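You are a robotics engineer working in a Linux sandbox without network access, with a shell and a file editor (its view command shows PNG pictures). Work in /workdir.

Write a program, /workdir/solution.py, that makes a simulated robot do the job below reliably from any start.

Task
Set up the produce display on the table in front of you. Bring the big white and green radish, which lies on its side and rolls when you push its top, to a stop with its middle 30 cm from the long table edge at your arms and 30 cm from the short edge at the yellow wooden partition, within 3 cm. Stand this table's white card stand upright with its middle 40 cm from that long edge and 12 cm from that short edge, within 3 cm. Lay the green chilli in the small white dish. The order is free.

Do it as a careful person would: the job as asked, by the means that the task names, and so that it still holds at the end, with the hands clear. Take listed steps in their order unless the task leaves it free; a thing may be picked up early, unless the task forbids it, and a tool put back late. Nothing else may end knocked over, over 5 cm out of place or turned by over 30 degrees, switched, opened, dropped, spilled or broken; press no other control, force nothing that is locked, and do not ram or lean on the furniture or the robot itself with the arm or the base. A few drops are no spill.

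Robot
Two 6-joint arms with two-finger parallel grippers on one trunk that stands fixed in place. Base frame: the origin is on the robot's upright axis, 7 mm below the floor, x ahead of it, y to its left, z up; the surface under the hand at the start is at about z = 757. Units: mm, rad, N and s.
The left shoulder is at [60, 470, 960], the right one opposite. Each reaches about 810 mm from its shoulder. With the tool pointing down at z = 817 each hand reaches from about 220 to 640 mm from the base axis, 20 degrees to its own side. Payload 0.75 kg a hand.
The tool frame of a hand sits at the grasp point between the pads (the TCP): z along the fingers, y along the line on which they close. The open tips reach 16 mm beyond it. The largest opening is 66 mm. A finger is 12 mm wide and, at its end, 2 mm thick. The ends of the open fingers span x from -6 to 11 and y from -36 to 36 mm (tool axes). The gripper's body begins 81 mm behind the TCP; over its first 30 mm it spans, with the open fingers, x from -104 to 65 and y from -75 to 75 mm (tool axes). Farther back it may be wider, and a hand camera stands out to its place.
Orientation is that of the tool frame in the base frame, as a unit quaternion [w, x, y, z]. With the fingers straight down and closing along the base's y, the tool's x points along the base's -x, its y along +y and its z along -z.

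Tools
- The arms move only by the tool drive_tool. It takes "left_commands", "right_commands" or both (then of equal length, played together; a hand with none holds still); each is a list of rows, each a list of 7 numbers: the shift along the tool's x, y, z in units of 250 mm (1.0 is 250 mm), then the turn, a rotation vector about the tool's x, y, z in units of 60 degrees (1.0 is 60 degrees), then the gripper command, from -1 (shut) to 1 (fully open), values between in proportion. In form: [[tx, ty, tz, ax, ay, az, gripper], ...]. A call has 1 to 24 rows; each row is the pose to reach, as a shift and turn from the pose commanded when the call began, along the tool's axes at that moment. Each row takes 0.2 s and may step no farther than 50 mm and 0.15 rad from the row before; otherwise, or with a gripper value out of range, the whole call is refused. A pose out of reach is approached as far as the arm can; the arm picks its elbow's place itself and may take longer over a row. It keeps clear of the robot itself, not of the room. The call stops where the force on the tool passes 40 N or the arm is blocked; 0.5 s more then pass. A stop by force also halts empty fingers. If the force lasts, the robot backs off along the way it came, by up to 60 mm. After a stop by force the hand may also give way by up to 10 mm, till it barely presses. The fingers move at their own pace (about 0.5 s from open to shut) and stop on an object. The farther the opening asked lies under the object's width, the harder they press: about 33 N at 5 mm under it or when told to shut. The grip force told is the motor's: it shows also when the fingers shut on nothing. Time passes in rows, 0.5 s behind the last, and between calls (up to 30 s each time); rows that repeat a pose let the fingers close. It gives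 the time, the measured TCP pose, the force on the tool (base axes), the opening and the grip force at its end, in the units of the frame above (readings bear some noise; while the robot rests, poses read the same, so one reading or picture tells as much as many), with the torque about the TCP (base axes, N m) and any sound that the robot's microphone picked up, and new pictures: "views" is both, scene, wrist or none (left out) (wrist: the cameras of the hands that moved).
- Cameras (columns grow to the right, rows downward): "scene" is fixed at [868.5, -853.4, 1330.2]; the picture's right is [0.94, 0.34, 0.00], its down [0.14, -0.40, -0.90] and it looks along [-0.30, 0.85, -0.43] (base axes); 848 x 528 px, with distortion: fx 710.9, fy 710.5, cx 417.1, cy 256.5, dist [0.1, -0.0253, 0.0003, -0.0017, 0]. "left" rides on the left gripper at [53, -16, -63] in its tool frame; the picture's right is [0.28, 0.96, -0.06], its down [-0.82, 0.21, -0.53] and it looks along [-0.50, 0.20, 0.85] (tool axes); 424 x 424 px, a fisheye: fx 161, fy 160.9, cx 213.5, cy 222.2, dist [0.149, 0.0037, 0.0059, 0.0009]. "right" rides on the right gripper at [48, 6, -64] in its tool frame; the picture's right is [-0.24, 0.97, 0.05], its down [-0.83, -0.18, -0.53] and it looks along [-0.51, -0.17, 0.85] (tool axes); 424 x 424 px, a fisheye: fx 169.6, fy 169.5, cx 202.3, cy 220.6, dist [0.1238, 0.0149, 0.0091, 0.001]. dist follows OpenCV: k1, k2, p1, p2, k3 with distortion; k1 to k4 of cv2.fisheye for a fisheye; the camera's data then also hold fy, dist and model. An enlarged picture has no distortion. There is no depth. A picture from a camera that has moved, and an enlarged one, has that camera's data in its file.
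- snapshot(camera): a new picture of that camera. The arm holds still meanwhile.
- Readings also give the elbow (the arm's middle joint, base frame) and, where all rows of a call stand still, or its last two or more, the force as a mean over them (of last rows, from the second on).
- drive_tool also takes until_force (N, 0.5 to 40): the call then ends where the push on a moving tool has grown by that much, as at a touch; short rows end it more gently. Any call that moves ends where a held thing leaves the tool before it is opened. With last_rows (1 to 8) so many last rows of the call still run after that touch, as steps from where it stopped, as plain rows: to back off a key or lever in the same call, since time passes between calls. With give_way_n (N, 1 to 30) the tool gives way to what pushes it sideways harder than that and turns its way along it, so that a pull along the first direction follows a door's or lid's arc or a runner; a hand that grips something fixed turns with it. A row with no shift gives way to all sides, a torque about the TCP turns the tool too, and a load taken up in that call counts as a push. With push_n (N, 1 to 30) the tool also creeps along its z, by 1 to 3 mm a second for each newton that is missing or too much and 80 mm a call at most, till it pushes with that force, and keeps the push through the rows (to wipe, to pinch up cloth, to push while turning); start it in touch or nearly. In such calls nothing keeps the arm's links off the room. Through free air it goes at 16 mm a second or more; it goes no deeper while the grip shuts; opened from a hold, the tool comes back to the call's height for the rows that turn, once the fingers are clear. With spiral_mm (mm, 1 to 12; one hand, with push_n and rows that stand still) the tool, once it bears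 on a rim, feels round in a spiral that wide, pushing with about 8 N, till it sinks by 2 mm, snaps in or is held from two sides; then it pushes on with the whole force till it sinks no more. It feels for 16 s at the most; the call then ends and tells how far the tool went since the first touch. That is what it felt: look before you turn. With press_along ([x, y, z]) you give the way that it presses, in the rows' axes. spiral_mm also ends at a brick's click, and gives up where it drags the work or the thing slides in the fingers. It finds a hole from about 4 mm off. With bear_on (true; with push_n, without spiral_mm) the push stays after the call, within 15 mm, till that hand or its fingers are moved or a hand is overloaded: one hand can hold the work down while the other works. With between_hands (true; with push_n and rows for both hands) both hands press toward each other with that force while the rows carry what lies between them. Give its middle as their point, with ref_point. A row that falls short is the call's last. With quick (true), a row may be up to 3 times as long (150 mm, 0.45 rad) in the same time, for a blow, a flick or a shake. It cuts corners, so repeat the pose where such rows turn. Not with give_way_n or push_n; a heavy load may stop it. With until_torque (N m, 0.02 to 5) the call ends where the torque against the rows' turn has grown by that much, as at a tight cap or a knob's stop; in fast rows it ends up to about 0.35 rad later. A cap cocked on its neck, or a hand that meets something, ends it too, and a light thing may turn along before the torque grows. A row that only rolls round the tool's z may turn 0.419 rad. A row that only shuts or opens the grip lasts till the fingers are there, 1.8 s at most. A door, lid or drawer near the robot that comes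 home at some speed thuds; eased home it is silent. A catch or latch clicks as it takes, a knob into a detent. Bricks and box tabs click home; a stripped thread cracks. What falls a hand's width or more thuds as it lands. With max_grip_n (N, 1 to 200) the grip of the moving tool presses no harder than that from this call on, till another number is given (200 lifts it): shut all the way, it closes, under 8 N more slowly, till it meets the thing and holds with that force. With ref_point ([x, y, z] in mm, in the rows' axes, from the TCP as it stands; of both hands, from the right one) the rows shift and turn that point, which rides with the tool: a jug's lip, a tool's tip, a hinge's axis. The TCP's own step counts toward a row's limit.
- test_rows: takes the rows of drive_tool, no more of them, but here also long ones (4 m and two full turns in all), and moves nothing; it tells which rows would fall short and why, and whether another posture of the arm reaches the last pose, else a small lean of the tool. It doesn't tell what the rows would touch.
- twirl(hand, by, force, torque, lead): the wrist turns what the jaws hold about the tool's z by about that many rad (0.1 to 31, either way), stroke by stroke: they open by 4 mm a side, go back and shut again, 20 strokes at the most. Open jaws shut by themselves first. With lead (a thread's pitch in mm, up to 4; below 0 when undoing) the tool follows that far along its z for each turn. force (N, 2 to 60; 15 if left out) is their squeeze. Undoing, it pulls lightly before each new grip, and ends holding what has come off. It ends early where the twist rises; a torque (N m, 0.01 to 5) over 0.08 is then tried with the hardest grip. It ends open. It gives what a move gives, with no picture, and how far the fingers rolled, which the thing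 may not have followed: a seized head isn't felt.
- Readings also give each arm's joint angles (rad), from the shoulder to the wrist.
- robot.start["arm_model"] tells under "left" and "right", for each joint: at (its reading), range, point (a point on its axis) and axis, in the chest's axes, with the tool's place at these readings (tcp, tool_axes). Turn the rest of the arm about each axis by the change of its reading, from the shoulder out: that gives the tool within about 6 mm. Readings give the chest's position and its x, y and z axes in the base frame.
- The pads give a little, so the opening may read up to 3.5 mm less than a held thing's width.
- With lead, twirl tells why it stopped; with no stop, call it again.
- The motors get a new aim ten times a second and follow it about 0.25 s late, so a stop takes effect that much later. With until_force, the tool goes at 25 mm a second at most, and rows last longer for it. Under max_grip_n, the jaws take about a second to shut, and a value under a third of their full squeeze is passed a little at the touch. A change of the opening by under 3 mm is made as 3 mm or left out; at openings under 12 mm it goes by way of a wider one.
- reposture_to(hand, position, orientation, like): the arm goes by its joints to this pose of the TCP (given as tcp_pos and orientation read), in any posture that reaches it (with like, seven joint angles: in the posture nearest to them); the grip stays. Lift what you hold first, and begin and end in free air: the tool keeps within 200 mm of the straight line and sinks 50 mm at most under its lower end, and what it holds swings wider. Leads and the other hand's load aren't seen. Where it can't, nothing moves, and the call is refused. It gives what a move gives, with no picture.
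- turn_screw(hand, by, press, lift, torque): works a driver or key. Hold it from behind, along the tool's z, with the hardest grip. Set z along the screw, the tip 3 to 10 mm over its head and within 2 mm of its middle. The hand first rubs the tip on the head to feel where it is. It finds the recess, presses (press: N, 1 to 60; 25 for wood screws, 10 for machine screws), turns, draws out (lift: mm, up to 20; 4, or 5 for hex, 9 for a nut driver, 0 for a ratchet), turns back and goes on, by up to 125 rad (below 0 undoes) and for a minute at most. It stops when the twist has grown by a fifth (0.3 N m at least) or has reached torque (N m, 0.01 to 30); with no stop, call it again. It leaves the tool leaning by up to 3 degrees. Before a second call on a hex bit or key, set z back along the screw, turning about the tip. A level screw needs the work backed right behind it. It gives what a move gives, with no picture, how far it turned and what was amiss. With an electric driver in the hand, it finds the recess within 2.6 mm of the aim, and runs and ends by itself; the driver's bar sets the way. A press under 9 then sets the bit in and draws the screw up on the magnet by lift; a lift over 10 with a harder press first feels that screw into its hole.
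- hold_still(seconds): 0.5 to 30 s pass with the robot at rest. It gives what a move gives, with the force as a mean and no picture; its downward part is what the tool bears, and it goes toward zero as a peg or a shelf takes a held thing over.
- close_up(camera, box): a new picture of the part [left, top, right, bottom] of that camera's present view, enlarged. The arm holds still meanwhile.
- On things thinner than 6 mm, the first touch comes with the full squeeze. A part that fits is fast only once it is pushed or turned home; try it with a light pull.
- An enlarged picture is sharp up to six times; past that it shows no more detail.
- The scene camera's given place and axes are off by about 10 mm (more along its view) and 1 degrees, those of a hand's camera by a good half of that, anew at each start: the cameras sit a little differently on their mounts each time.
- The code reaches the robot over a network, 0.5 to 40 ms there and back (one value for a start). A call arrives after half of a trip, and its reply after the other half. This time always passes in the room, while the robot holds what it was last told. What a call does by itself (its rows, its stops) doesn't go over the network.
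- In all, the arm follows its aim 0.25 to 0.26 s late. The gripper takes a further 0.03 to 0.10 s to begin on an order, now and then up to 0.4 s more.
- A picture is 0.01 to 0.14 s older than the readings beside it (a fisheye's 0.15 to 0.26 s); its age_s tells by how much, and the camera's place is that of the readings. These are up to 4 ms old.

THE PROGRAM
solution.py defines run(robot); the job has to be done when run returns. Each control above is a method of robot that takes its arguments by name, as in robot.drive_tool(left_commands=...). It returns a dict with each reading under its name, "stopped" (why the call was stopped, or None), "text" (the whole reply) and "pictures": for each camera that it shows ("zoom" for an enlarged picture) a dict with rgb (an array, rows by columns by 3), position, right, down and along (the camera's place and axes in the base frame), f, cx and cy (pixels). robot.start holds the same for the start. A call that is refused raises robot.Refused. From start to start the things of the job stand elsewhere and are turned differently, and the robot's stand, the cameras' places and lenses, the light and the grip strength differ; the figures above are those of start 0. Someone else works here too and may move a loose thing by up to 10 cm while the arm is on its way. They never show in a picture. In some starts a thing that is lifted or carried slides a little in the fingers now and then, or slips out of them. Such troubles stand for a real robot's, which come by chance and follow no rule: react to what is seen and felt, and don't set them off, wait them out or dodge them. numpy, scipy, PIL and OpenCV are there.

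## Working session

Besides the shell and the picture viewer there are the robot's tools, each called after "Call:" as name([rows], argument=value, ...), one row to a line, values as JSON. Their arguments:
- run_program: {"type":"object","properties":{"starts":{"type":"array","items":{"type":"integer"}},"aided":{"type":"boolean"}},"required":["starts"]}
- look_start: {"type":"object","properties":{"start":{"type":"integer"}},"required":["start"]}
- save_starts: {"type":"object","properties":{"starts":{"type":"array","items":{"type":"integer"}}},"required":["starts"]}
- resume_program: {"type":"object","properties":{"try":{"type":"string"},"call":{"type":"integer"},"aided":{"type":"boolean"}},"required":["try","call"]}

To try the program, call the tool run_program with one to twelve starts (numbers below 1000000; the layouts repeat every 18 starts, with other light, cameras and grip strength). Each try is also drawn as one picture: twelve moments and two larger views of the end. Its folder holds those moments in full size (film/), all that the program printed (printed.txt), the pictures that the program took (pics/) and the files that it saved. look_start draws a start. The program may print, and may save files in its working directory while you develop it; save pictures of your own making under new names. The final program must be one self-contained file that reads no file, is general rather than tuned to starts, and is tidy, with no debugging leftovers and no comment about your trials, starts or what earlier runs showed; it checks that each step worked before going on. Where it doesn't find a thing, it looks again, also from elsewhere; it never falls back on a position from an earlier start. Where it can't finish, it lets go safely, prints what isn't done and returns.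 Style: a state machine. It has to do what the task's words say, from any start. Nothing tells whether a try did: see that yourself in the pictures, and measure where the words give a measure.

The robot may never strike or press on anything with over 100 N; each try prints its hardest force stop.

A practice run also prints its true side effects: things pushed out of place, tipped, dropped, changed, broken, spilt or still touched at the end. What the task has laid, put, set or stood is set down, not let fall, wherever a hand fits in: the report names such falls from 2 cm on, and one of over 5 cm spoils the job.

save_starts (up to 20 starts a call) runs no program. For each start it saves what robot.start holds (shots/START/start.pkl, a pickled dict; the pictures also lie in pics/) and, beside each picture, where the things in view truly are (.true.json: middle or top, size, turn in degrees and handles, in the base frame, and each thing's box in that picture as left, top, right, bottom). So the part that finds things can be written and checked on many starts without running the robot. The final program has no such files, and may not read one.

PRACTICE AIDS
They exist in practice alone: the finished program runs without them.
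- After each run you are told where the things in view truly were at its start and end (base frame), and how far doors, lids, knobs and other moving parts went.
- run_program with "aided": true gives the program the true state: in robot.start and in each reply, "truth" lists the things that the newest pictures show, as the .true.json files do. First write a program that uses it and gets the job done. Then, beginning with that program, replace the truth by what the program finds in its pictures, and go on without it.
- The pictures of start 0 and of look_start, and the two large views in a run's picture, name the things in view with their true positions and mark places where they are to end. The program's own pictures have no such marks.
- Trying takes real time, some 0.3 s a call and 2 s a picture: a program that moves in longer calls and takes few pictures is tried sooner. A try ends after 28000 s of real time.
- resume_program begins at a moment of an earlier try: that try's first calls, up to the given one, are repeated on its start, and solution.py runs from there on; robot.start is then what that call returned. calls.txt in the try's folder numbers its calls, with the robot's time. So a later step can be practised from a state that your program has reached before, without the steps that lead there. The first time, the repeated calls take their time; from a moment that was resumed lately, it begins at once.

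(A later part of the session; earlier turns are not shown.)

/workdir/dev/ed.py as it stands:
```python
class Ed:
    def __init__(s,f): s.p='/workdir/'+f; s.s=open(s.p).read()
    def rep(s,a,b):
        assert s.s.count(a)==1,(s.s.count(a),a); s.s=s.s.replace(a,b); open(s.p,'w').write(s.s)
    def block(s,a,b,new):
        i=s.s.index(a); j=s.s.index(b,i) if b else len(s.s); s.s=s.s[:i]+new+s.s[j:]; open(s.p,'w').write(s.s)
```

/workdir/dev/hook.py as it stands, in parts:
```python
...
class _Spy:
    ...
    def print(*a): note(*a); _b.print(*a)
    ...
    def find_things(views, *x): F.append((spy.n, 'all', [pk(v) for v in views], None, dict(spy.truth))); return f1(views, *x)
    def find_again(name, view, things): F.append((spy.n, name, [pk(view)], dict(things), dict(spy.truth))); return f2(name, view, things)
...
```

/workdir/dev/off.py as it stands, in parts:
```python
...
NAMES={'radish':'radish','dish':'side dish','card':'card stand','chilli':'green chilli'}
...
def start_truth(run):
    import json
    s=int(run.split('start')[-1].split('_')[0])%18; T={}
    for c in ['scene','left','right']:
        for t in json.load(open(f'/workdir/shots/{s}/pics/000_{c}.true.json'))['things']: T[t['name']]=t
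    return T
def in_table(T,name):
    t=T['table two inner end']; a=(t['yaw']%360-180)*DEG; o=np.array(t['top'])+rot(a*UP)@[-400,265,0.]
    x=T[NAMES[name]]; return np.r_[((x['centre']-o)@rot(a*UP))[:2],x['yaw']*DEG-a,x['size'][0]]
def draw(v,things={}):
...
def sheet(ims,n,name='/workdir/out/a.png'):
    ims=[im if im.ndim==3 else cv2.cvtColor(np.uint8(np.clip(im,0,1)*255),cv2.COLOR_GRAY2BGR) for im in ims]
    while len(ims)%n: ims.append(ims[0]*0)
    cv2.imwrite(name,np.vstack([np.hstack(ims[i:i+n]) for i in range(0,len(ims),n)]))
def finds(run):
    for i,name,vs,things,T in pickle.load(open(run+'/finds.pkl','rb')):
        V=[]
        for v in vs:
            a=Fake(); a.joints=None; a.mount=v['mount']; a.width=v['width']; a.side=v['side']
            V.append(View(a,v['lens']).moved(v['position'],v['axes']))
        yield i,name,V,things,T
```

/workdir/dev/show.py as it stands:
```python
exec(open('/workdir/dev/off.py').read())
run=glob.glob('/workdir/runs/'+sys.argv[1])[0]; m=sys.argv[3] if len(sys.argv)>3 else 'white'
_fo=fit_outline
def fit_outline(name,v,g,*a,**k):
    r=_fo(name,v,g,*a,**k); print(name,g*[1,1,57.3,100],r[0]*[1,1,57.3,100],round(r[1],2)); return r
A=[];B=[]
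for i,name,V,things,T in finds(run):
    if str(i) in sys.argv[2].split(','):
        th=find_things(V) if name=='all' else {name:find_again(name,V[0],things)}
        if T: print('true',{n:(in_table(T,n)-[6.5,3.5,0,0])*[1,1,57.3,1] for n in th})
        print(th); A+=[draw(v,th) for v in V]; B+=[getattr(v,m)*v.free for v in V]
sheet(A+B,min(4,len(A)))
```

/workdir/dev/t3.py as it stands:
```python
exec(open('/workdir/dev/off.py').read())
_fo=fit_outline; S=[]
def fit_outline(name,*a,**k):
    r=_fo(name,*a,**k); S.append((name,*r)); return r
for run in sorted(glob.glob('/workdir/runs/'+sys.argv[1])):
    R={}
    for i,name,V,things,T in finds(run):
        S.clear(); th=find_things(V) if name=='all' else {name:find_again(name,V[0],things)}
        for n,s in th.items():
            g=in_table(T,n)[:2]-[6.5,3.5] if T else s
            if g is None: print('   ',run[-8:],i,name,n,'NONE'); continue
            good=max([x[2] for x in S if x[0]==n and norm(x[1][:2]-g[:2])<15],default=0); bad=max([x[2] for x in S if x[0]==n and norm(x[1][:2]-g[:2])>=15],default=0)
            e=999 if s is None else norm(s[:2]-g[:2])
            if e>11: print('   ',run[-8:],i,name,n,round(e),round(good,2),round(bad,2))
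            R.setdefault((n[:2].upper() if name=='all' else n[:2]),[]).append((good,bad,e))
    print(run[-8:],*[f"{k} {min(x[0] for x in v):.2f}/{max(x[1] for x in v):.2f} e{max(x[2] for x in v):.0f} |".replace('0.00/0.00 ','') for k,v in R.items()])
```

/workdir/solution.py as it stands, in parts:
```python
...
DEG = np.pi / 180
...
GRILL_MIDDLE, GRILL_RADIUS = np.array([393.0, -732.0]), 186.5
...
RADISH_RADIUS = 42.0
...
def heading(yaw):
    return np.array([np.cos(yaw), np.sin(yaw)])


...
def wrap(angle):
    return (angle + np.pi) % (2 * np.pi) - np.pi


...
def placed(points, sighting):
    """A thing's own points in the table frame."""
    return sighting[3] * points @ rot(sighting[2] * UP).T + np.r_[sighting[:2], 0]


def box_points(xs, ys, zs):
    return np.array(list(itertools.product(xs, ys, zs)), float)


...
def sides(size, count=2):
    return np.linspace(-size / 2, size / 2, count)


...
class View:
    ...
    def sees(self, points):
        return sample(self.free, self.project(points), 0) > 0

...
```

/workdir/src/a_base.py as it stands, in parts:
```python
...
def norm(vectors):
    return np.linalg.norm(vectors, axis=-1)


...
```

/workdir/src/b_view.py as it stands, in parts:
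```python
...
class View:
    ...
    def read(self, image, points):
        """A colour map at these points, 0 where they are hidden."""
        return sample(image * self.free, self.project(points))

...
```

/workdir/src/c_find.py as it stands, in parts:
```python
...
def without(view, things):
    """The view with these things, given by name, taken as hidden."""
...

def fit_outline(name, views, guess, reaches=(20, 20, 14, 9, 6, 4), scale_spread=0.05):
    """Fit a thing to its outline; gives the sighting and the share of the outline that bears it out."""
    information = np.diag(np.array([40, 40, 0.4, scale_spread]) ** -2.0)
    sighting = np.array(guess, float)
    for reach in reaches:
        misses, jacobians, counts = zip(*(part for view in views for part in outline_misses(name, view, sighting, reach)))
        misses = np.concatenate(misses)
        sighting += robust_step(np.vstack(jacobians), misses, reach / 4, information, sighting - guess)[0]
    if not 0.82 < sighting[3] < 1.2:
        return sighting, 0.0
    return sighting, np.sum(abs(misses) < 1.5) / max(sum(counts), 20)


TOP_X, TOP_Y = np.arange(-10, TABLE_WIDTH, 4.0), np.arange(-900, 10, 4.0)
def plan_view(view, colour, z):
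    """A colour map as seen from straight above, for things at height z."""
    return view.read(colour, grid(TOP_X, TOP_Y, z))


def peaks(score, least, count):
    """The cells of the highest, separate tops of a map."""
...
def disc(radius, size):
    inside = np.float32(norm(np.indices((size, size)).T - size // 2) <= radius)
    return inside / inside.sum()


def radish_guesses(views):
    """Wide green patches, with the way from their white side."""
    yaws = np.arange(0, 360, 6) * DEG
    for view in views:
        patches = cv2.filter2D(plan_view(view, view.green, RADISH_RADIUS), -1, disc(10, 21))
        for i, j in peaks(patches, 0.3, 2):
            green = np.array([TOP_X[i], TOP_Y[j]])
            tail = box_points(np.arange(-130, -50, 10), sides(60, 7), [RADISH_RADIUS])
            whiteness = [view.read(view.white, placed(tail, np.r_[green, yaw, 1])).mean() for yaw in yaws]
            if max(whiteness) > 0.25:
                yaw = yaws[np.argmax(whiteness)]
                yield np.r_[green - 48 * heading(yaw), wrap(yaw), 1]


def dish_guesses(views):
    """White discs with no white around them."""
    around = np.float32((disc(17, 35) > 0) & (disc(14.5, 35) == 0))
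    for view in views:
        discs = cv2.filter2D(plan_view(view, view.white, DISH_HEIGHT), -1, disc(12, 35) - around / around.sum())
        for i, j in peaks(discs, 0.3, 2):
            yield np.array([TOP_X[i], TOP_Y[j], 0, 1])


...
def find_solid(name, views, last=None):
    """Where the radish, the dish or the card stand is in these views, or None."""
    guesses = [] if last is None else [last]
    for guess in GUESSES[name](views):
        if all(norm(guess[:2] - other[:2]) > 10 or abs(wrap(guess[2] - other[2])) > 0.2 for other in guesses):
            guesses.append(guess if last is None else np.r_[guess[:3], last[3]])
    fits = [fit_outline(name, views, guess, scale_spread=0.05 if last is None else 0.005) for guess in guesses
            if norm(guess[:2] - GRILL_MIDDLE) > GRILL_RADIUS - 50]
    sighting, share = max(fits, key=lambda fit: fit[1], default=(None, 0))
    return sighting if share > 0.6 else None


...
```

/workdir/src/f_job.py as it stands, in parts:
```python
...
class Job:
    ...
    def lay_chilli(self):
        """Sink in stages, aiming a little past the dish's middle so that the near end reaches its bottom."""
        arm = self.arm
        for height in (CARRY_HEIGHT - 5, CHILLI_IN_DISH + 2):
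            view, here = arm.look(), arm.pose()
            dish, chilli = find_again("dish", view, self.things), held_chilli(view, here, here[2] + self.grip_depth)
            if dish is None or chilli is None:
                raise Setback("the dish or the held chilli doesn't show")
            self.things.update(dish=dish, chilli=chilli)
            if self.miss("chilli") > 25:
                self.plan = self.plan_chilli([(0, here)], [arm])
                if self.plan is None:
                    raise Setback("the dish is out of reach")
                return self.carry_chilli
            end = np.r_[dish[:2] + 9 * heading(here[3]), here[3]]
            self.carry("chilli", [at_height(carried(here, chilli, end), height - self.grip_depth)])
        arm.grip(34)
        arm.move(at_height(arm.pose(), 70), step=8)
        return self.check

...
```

```bash
cd /workdir; cut -c1-150 runs/012_start100/notes.txt | grep -v "{}"; grep -A22 "> carry_chilli" runs/012_start105/trace.txt | cut -c1-130;  grep -A22 "> carry_chilli" runs/012_start103/trace.txt | cut -c1-130; grep -h "sound\|stopped" runs/012*/trace.txt | head -5
```

```text
[6 8s] > calibrate
[28 58s] > check
[47 100s]     {'ra': [220, -370, 0, 104], 'di': [86, -213, 7, 106], 'ca': [371, -86, 6, 100], 'ch': [176, -555, -47, 100]}
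[47 100s] > straddle_radish
[65 130s] > slide_radish
[75 143s] > check
[85 160s]     {'ra': [294, -297, -1, 104], 'di': [86, -213, 7, 106], 'ca': [371, -86, 6, 99], 'ch': [176, -555, -47, 100]}
[85 160s] > take_card
[95 183s] > stand_card
[107 198s] > check
[117 215s]     {'ra': [293, -297, -1, 104], 'di': [86, -213, 3, 106], 'ca': [402, -121, 5, 99], 'ch': [176, -554, -47, 100]}
[117 215s] > take_chilli
[144 250s] > carry_chilli
[149 258s] > pass_chilli
[156 266s] > check
[167 286s]     {'ra': [294, -298, -1, 103], 'di': [86, -213, 0, 106], 'ca': [403, -121, 5, 99], 'ch': [81, -387, -2, 100]}
[167 286s] > take_chilli
[198 323s] > carry_chilli
[202 330s] > lay_chilli
[208 338s]     {'ra': [294, -298, -1, 103], 'di': [87, -211, 1, 103], 'ca': [403, -121, 5, 99], 'ch': [95, -210, -3, 100]}
[208 338s] > check
[218 356s]     {'ra': [293, -297, -1, 104], 'di': [86, -213, 1, 105], 'ca': [402, -121, 5, 99], 'ch': [97, -212, -3, 100]}
[220 364s] Done: the radish is 7 mm from its place.
[220 364s] Done: the card is 2 mm from its place.
[220 364s] Done: the chilli is 12 mm from its place.
[220 364s] cpu 34.95863069
[128 208s] > carry_chilli
129 r move/_follow [ 155.9 -463.5   40.8] cmd [-1  1 -5] Fz 3.7 w 12.9 err [1.6 0.4 0.1]
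130 r move/_follow [ 148.4 -431.8   39.7] cmd [ 0  2 -4] Fz 4.0 w 12.9 err [-1.4 -1.  -1.1]
131 r move/_follow [ 145.1 -396.3   40. ] cmd [ 0  0 -3] Fz 2.4 w 12.9 err [-0.4  1.4 -0.8]
132 r move/_follow [ 141.7 -365.5   41.5] cmd [-1  1 -4] Fz 2.2 w 12.9 err [ 0.7 -0.8  0.7]
133 r move/_follow [ 135.7 -330.7   40.6] cmd [ 0  0 -4] Fz 2.4 w 12.9 err [-0.9  0.9 -0.2]
134 r move/_follow [ 134.  -299.    40.3] cmd [-2  0 -4] Fz 2.6 w 12.9 err [ 1.8 -0.6 -0.5]
135 r move/_follow [ 127.3 -265.4   41.7] cmd [-1  0 -5] Fz 1.7 w 12.9 err [-0.4 -0.1  0.9]
136 r move/_follow [ 123.2 -233.1   39. ] cmd [-1  1 -4] Fz 2.9 w 12.9 err [-0.2 -0.9 -1.8]
137 r move/_follow [ 119.7 -199.2   40.3] cmd [-2  1 -3] Fz 1.9 w 12.9 err [ 0.8 -0.1 -0.5]
[137 225s] > lay_chilli
138 r look/picture [ 119.8 -199.    40.1] cmd [-2  1 -3] Fz 2.0 w 12.9
[138 226s]     {'ra': [297, -294, -1, 115], 'di': [120, -198, 1, 101], 'ca': [405, -121, 4, 100], 'ch': [160, -498, -30, 100]}
[138 226s] lay_chilli: the dish or the held chilli doesn't show
[138 226s] > let_go
139 r move/_follow [ 119.8 -197.8   35.1] cmd [-3 -1 -5] Fz 4.0 w 12.9 err [0.  1.2 1. ]
140 r touch_dow/nudge [ 119.7 -196.9   33.9] cmd [-2 -2 -7] Fz 4.1 w 12.9
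141 r touch_dow/nudge [ 118.6 -198.6   28.7] cmd [-1  0 -5] Fz 3.7 w 12.9
142 r touch_dow/nudge [ 118.8 -198.8   27.8] cmd [-2  0 -7] Fz 5.7 w 12.9
143 r touch_dow/nudge [ 119.1 -197.9   27.3] cmd [-2 -1 -9] Fz 8.3 w 12.9
144 r touch_dow/nudge [ 119.4 -196.5   27.2] cmd [ -2  -2 -12] Fz 8.7 w 12.9
145 r touch_dow/nudge [ 120.  -195.7   27. ] cmd [ -3  -3 -15] Fz 10.5 w 12.9
146 r let_go/ease [ 120.5 -194.5   29.7] cmd [-1  0 -3] Fz 2.4 w 12.9
[145 233s] > carry_chilli
146 l move/_follow [  90.5 -402.8   46.2] cmd [ 1 -4 22] Fz -4.8 w 14.0 err [ 1.5 -0.7  5.3]
147 l move/_follow [  91.8 -362.5   42.2] cmd [ 1 -4 19] Fz -4.4 w 14.0 err [0.6 0.1 1.3]
148 l move/_follow [  91.9 -324.2   42.4] cmd [ 3 -3 16] Fz -6.3 w 14.0 err [-1.6 -1.   1.5]
149 l move/_follow [  96.2 -284.3   42.5] cmd [ 3 -2 14] Fz -5.9 w 14.0 err [ 0.4 -0.5  1.6]
150 l move/_follow [  98.6 -244.6   43. ] cmd [ 2 -1 11] Fz -6.3 w 14.0 err [ 0.6 -0.2  2.1]
151 l move/_follow [ 100.  -205.6   40.7] cmd [ 3 -1 10] Fz -5.3 w 14.0 err [-0.3 -0.7 -0.2]
152 l move/_follow [ 102.9 -165.8   42.6] cmd [2 0 8] Fz -6.5 w 14.0 err [ 0.4 -0.3  1.7]
[152 246s] > lay_chilli
153 l look/picture [ 102.9 -165.8   42.6] cmd [2 0 8] Fz -6.3 w 14.0
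154 l move/_follow [ 108.3 -176.7   37. ] cmd [ 1 -1 -3] Fz 3.6 w 14.0 err [-2.5  2.   1.1]
155 l look/picture [ 108.2 -176.7   37. ] cmd [ 1 -1 -3] Fz 4.0 w 14.0
156 l move/_follow [ 112.8 -182.9   29.3] cmd [ 1 -1 -5] Fz 7.0 w 14.0 err [ 0.1 -1.9  2.4]
157 l lay_chill/grip [ 113.3 -183.    27.7] cmd [ 1 -1 -4] Fz 5.0 w 34.0
158 l move/_follow [ 113.2 -180.7   68. ] cmd [ 4 -4 13] Fz -10.8 w 34.0 err [-0.   2.3 -2. ]
[158 253s]     {'ra': [296, -300, 1, 104], 'di': [108, -169, 2, 105], 'ca': [398, -120, 4, 103], 'ch': [108, -173, -60, 100]}
[158 253s] > check
159 l move/_follow [ 111.5 -179.9  250.5] cmd [ 2  0 13] Fz -10.0 w 66.0 err [-1.8  0.8  0.5]
160 l move/_follow [ 130.2 -176.4  329.1] cmd [ 1 -2 -2] Fz -13.8 w 66.0 err [ 2.3  0.9 -0.9]
161 l pictures/picture [ 130.2 -176.4  329.5] cmd [ 1 -2 -2] Fz -12.5 w 66.0
162 l move/_follow [262.7 -43.1 295.8] cmd [-1  0 11] Fz 6.7 w 66.0 err [-1.  -2.  -4.2]
163 l pictures/picture [262.6 -43.2 295.8] cmd [-1  1 11] Fz 6.4 w 66.0
164 l move/_follow [ 22.4 200.9 342.4] cmd [-2  0  3] Fz 7.1 w 66.0 err [-0.6  1.1  2.4]
```

```bash
cd /workdir && cat > /tmp/z.py <<'E'
exec(open('/workdir/dev/off.py').read())
A=[];B=[]
for run,calls in (('012_start105',(138,)),('012_start103',(153,155)),('012_start100',(37,38,39))):
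    for i,name,V,things,T in finds('/workdir/runs/'+run):
        if i in calls:
            th=find_things(V) if name=='all' else {name:find_again(name,V[0],things)}; print(run,i,th)
            if name=='all': A+=[A[0]*0]; B+=[B[0]*0]
            A+=[draw(v,th) for v in V]; B+=[v.green for v in V]
sheet(A[:4]+B[:4]+A[4:8],4)
E
python3 /tmp/z.py
```

```text
012_start105 138 {'dish': None}
012_start103 153 {'dish': array([ 105.9, -167. ,    0. ,    1.1])}
012_start103 155 {'dish': array([ 107.9, -169.4,    0. ,    1.1])}
012_start100 38 {'radish': None, 'dish': array([  86.3, -213. ,    0.1,    1.1]), 'card': array([371.7, -86.4,   0.1,   1. ]), 'chilli': array([ 175.7, -554.9,   -0.8,    1. ])}
```

View /workdir/out/a.png

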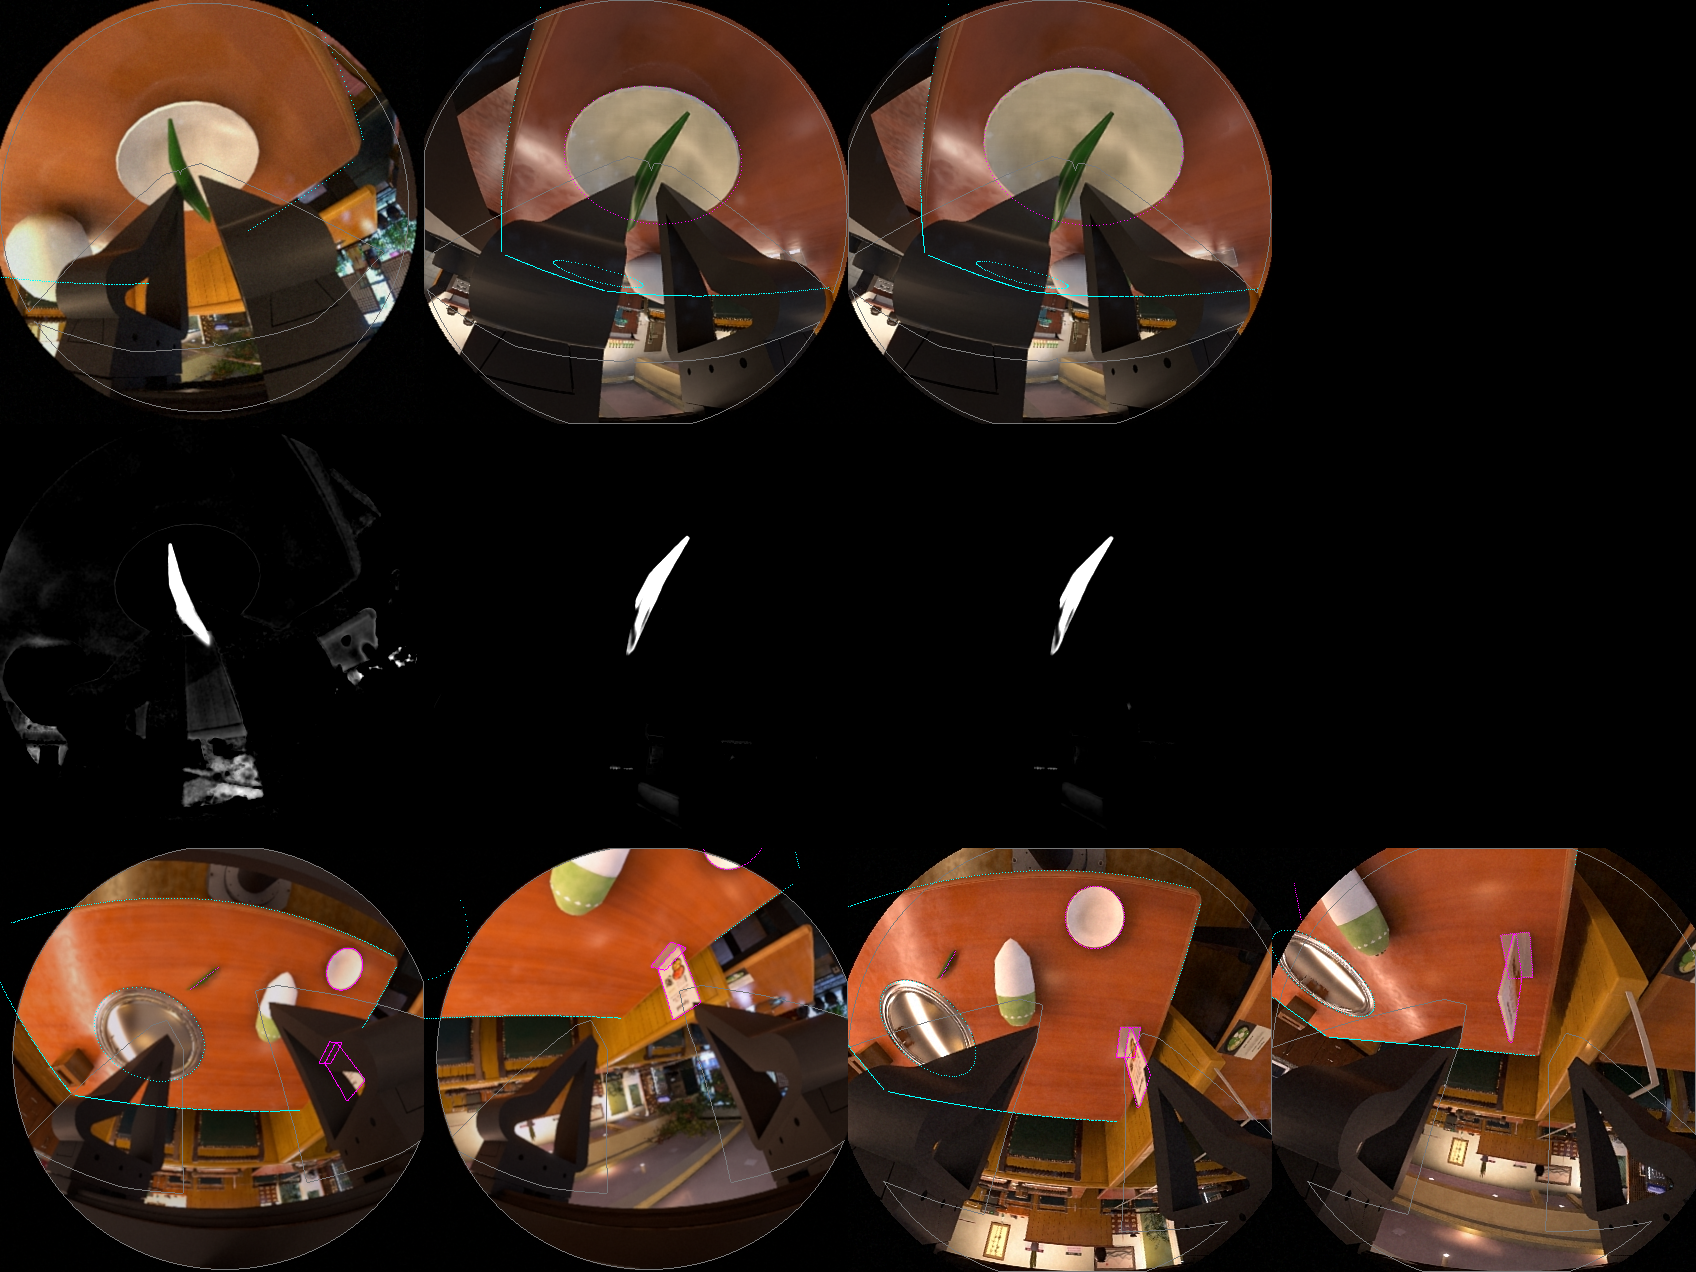

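```bash
cd /workdir && python3 dev/show.py 012_start105 138; python3 dev/show.py 012_start100 38 | grep ^radish; cat > dev/moved.py <<'E'
exec(open('/workdir/dev/off.py').read())
for run in sorted(glob.glob('/workdir/runs/'+sys.argv[1])):
    T=start_truth(run); N=open(run+'/notes.txt').read().splitlines()
    l=[x for x in N if "{'ra" in x][0]; th={k[:2]:v for k,v in eval(l[l.index('{'):]).items()}
    print(run[-8:],[int(norm(th[n[:2]][:2]-in_table(T,n)[:2]+[6.5,3.5])) if n[:2] in th else None for n in NAMES],sum('> check' in x for x in N),end=' | ')
E
python3 dev/moved.py '01*'
```

```text
dish [ 120.4 -197.8    1.4  101.5] [ 121.  -197.9   -1.7  100.7] 0.59
{'dish': None}
radish [ 297.5 -435.9  114.   100. ] [ 288.3 -415.2  111.2  101.7] 0.26
radish [ 255.2 -381.7   72.   100. ] [ 248.4 -402.4   55.2   99.9] 0.17
0_start0 [2, 2, 3, 8] 5 | 0_start5 [0, 0, 3, 3] 4 | 0_start8 [1, 1, 1, 5] 5 | 1_start1 [1, 3, 1, 3] 5 | _start10 [0, 1, 2, 4] 5 | _start11 [0, 1, 1, 1] 4 | _start13 [1, 1, 2, 2] 4 | _start16 [1, 1, 1, 5] 4 | _start17 [1, 1, 1, 7] 5 | 1_start2 [1, 2, 2, 8] 5 | 1_start3 [2, 3, 1, 0] 4 | 1_start4 [0, 2, 0, 4] 4 | 1_start6 [1, 5, 1, 7] 5 | 1_start7 [2, 5, 4, 5] 5 | 1_start9 [0, 2, 2, 2] 5 | start100 [0, 1, 0, 6] 5 | start101 [0, 0, 2, 2] 4 | start102 [1, 4, 1, 6] 5 | start103 [0, 1, 1, 3] 4 | start104 [3, 2, 4, 2] 5 | start105 [2, 0, 1, 0] 4 | start106 [0, 1, 2, 4] 4 | start107 [1, 1, 2, 5] 5 | start108 [3, 1, 1, 9] 5 | start109 [3, 4, 3, 3] 5 | start110 [2, 0, 3, 10] 5 | start111 [2, 2, 1, 2] 4 | 
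```

```bash
cd /workdir && cat > /tmp/z.py <<'E'
exec(open('/workdir/dev/off.py').read())
A=[];B=[]
for i,name,V,things,T in finds('/workdir/runs/012_start105'):
    if i==138:
        v=without(V[0],{'radish':things['radish']})
        for sp in (0.005,0.05):
            s,sh=fit_outline('dish',[v],things['dish'],scale_spread=sp); print(s*[1,1,1,100],sh); A.append(draw(v,{'dish':s}))
        A.append(v.white)
sheet(A,3)
E
python3 /tmp/z.py
```

```text
[ 121.  -197.9   -0.   100.7] 0.59375
[ 118.  -199.7    0.    93.8] 1.0
```

View /workdir/out/a.png

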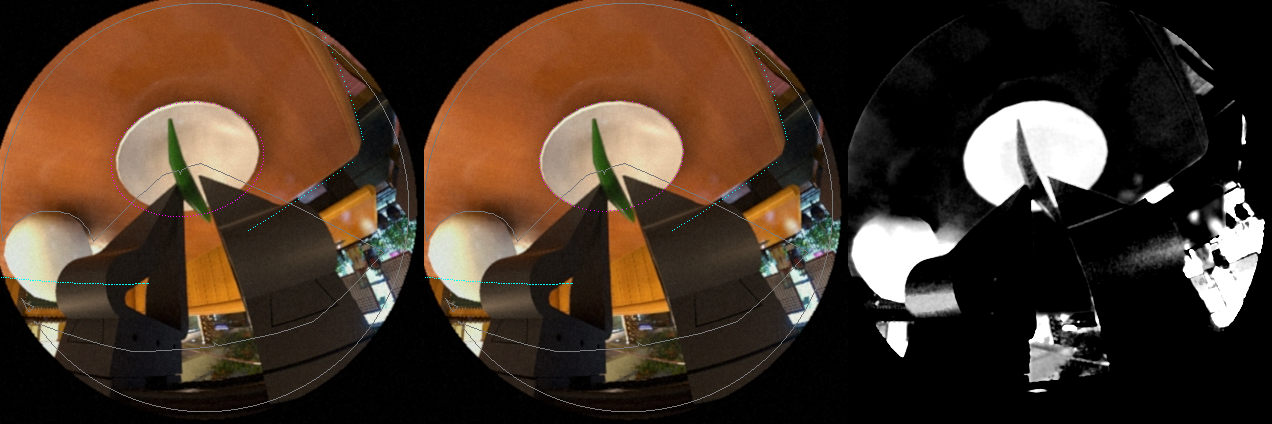

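```bash
cd /workdir && cp solution.py out/solution_012.py && python3 - <<'E'
exec(open('/workdir/dev/ed.py').read())
e=Ed('src/c_find.py')
e.rep("def fit_outline(name, views, guess, reaches=(20, 20, 14, 9, 6, 4), scale_spread=0.05):","def fit_outline(name, views, guess):")
e.rep("0.4, scale_spread])","0.4, 0.05])")
e.rep("    for reach in reaches:\n","    for reach in (20, 20, 14, 9, 6, 4):\n")
e.rep("0.82 < sighting[3] < 1.2","0.8 < sighting[3] < 1.3")
e.rep('''    fits = [fit_outline(name, views, guess, scale_spread=0.05 if last is None else 0.005) for guess in guesses
            if norm(guess[:2] - GRILL_MIDDLE) > GRILL_RADIUS - 50]''','''    fits = [fit_outline(name, views, guess) for guess in guesses if norm(guess[:2] - GRILL_MIDDLE) > GRILL_RADIUS - 50]''')
e.block('def radish_guesses','def dish_guesses','''def radish_guesses(views):
    """Wide green patches, with the way from their white side."""
    yaws = np.arange(0, 360, 6) * DEG
    tail = box_points(np.arange(-130, -50, 10), sides(60, 7), [RADISH_RADIUS])
    for view in views:
        patches = cv2.filter2D(plan_view(view, view.green, RADISH_RADIUS), -1, disc(10, 21))
        for i, j in peaks(patches, 0.15, 2):
            green = np.array([TOP_X[i], TOP_Y[j]])
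            tails = np.array([placed(tail, np.r_[green, yaw, 1]) for yaw in yaws])
            whiteness = (sum(other.read(other.white, tails).sum(1) for other in views)
                         / (sum(other.sees(tails).sum(1) for other in views) + 10))
            if whiteness.max() > 0.25:
                yaw = yaws[whiteness.argmax()]
                yield np.r_[green - 48 * heading(yaw), wrap(yaw), 1]


''')
e=Ed('src/f_job.py')
e.rep("dish[:2] + 9 * heading","dish[:2] + 7 * heading")
e=Ed('dev/t3.py')
e.rep("g=in_table(T,n)[:2]-[6.5,3.5] if T else s","g=in_table(T,n)[:2]-[6.5,3.5] if T else s")
E
(python3 dev/t3.py '01[01]_*' >/tmp/a.txt & python3 dev/t3.py '012_*' > /tmp/b.txt; wait); cat /tmp/a.txt /tmp/b.txt | sed 's/ e0 |/ |/g'
```

```text
0_start0 RA 0.95/0.00 e3 | DI 1.00/0.35 e2 | CA 0.77/0.32 e3 | CH e9 | ra 0.94/0.26 e8 | ca 0.74/0.45 e5 | ch e9 | di 1.00/0.49 e4 |
0_start5 RA 0.97/0.00 e1 | DI 1.00/0.30 e1 | CA 0.79/0.29 e4 | CH e4 | ra 1.00/0.00 e1 | ca 0.80/0.47 e6 | ch e3 | di 1.00/0.17 e4 |
0_start8 RA 0.97/0.25 e2 | DI 0.99/0.35 e2 | CA 0.81/0.40 e2 | CH e7 | ra 0.91/0.29 e1 | ca 0.73/0.61 e7 | ch e4 | di 1.00/0.50 e2 |
1_start1 RA 0.97/0.00 e2 | DI 1.00/0.35 e4 | CA 0.74/0.30 e3 | CH e4 | ra 0.92/0.00 e6 | ca 0.74/0.51 e6 | ch e4 |
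_start10 RA 0.97/0.00 e1 | DI 1.00/0.30 e2 | CA 0.80/0.36 e2 | CH e5 | ra 0.95/0.00 e2 | ca 0.75/0.62 e4 | ch e3 |
_start11 RA 0.96/0.13 e1 | DI 1.00/0.30 e1 | CA 0.77/0.41 e2 | CH e7 | ra 0.96/0.00 e3 | ca 0.79/0.66 e5 | ch e1 | di 1.00/0.46 e2 |
_start13 RA 0.93/0.00 e2 | DI 0.99/0.33 e1 | CA 0.68/0.36 e3 | CH e9 | ra 0.96/0.00 e2 | ca 0.73/0.46 e5 | ch e5 | di 0.99/0.00 e4 |
_start16 RA 0.91/0.00 e2 | DI 1.00/0.35 e2 | CA 0.84/0.42 e2 | CH e6 | ra 0.95/0.25 e6 | ca 0.78/0.72 e7 | ch e4 | di 0.98/0.15 e4 |
_start17 RA 0.97/0.00 e2 | DI 0.94/0.29 e2 | CA 0.80/0.35 e2 | CH e7 | ra 0.96/0.05 e3 | ca 0.75/0.52 e1 | ch e6 | di 1.00/0.00 e3 |
1_start2 RA 0.96/0.00 e2 | DI 1.00/0.34 e2 | CA 0.79/0.37 e3 | CH e10 | ra 0.96/0.08 e1 | ca 0.76/0.48 e6 |
1_start3 RA 0.93/0.33 e3 | DI 1.00/0.35 e3 | CA 0.76/0.36 e2 | CH e5 | ra 0.95/0.17 e4 | ca 0.73/0.43 e4 | ch e1 | di 1.00/0.35 e7 |
1_start4 RA 0.93/0.25 e1 | DI 0.99/0.31 e3 | CA 0.78/0.27 e2 | CH e4 | ra 0.94/0.00 e5 | ca 0.74/0.62 e2 | ch e5 | di 0.94/0.29 e6 |
1_start6 RA 0.97/0.00 e2 | DI 1.00/0.41 e5 | CA 0.75/0.38 e2 | CH e7 | ra 0.94/0.00 e6 | ca 0.70/0.57 e6 | ch e5 | di 0.98/0.42 e2 |
    1_start7 163 all chilli 11 0 0
    1_start7 226 all chilli 16 0 0
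1_start7 RA 0.84/0.28 e4 | DI 0.93/0.31 e6 | CA 0.68/0.33 e4 | CH e16 | ra 0.93/0.41 e8 | ca 0.73/0.54 e2 | ch e10 | di 1.00/0.52 e7 |
1_start9 RA 0.91/0.00 e2 | DI 1.00/0.30 e2 | CA 0.72/0.39 e3 | CH e4 | ra 0.94/0.00 e1 | ca 0.73/0.54 e2 | ch e3 | di 1.00/0.49 e1 |
start100 RA 0.96/0.00 | DI 0.99/0.35 | CA 0.72/0.30 | CH | ra 0.94/0.00 | ca 0.73/0.53 | ch | di 1.00/0.55 |
start101 RA 0.96/0.00 | DI 1.00/0.30 | CA 0.77/0.30 | CH | ra 0.95/0.00 | ca 0.74/0.49 | ch | di 1.00/0.23 |
start102 RA 0.96/0.00 | DI 0.99/0.41 | CA 0.80/0.31 | CH | ra 0.96/0.00 | ca 0.74/0.48 | ch | di 1.00/0.00 |
start103 RA 0.96/0.22 | DI 0.97/0.36 | CA 0.78/0.34 | CH | ra 0.98/0.19 | ca 0.74/0.51 | ch | di 1.00/0.00 |
start104 RA 0.74/0.03 | DI 1.00/0.39 | CA 0.75/0.21 | CH | ra 0.95/0.00 | ca 0.72/0.46 | ch | di 1.00/0.46 |
start105 RA 0.98/0.00 | DI 1.00/0.35 | CA 0.79/0.27 | CH | ra 0.96/0.00 | ca 0.75/0.55 | ch | di 1.00/0.00 |
start106 RA 0.95/0.00 | DI 1.00/0.31 | CA 0.74/0.36 | CH | ra 0.95/0.00 | ca 0.76/0.62 | ch | di 1.00/0.00 |
start107 RA 0.96/0.00 | DI 1.00/0.36 | CA 0.82/0.41 | CH | ra 0.96/0.00 | ca 0.77/0.51 | ch | di 0.98/0.00 |
start108 RA 0.88/0.14 | DI 0.99/0.32 | CA 0.77/0.25 | CH | ra 0.93/0.00 | ca 0.75/0.56 | ch | di 1.00/0.47 |
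start109 RA 0.93/0.20 | DI 1.00/0.37 | CA 0.76/0.40 | CH | ra 0.98/0.00 | ca 0.73/0.46 | ch | di 1.00/0.00 |
start110 RA 0.95/0.00 | DI 1.00/0.42 | CA 0.77/0.37 | CH | ra 0.94/0.00 | ca 0.72/0.46 | ch | di 1.00/0.44 |
start111 RA 0.90/0.30 | DI 1.00/0.33 | CA 0.73/0.41 | CH | ra 0.95/0.07 | ca 0.72/0.41 | ch | di 1.00/0.45 |
```

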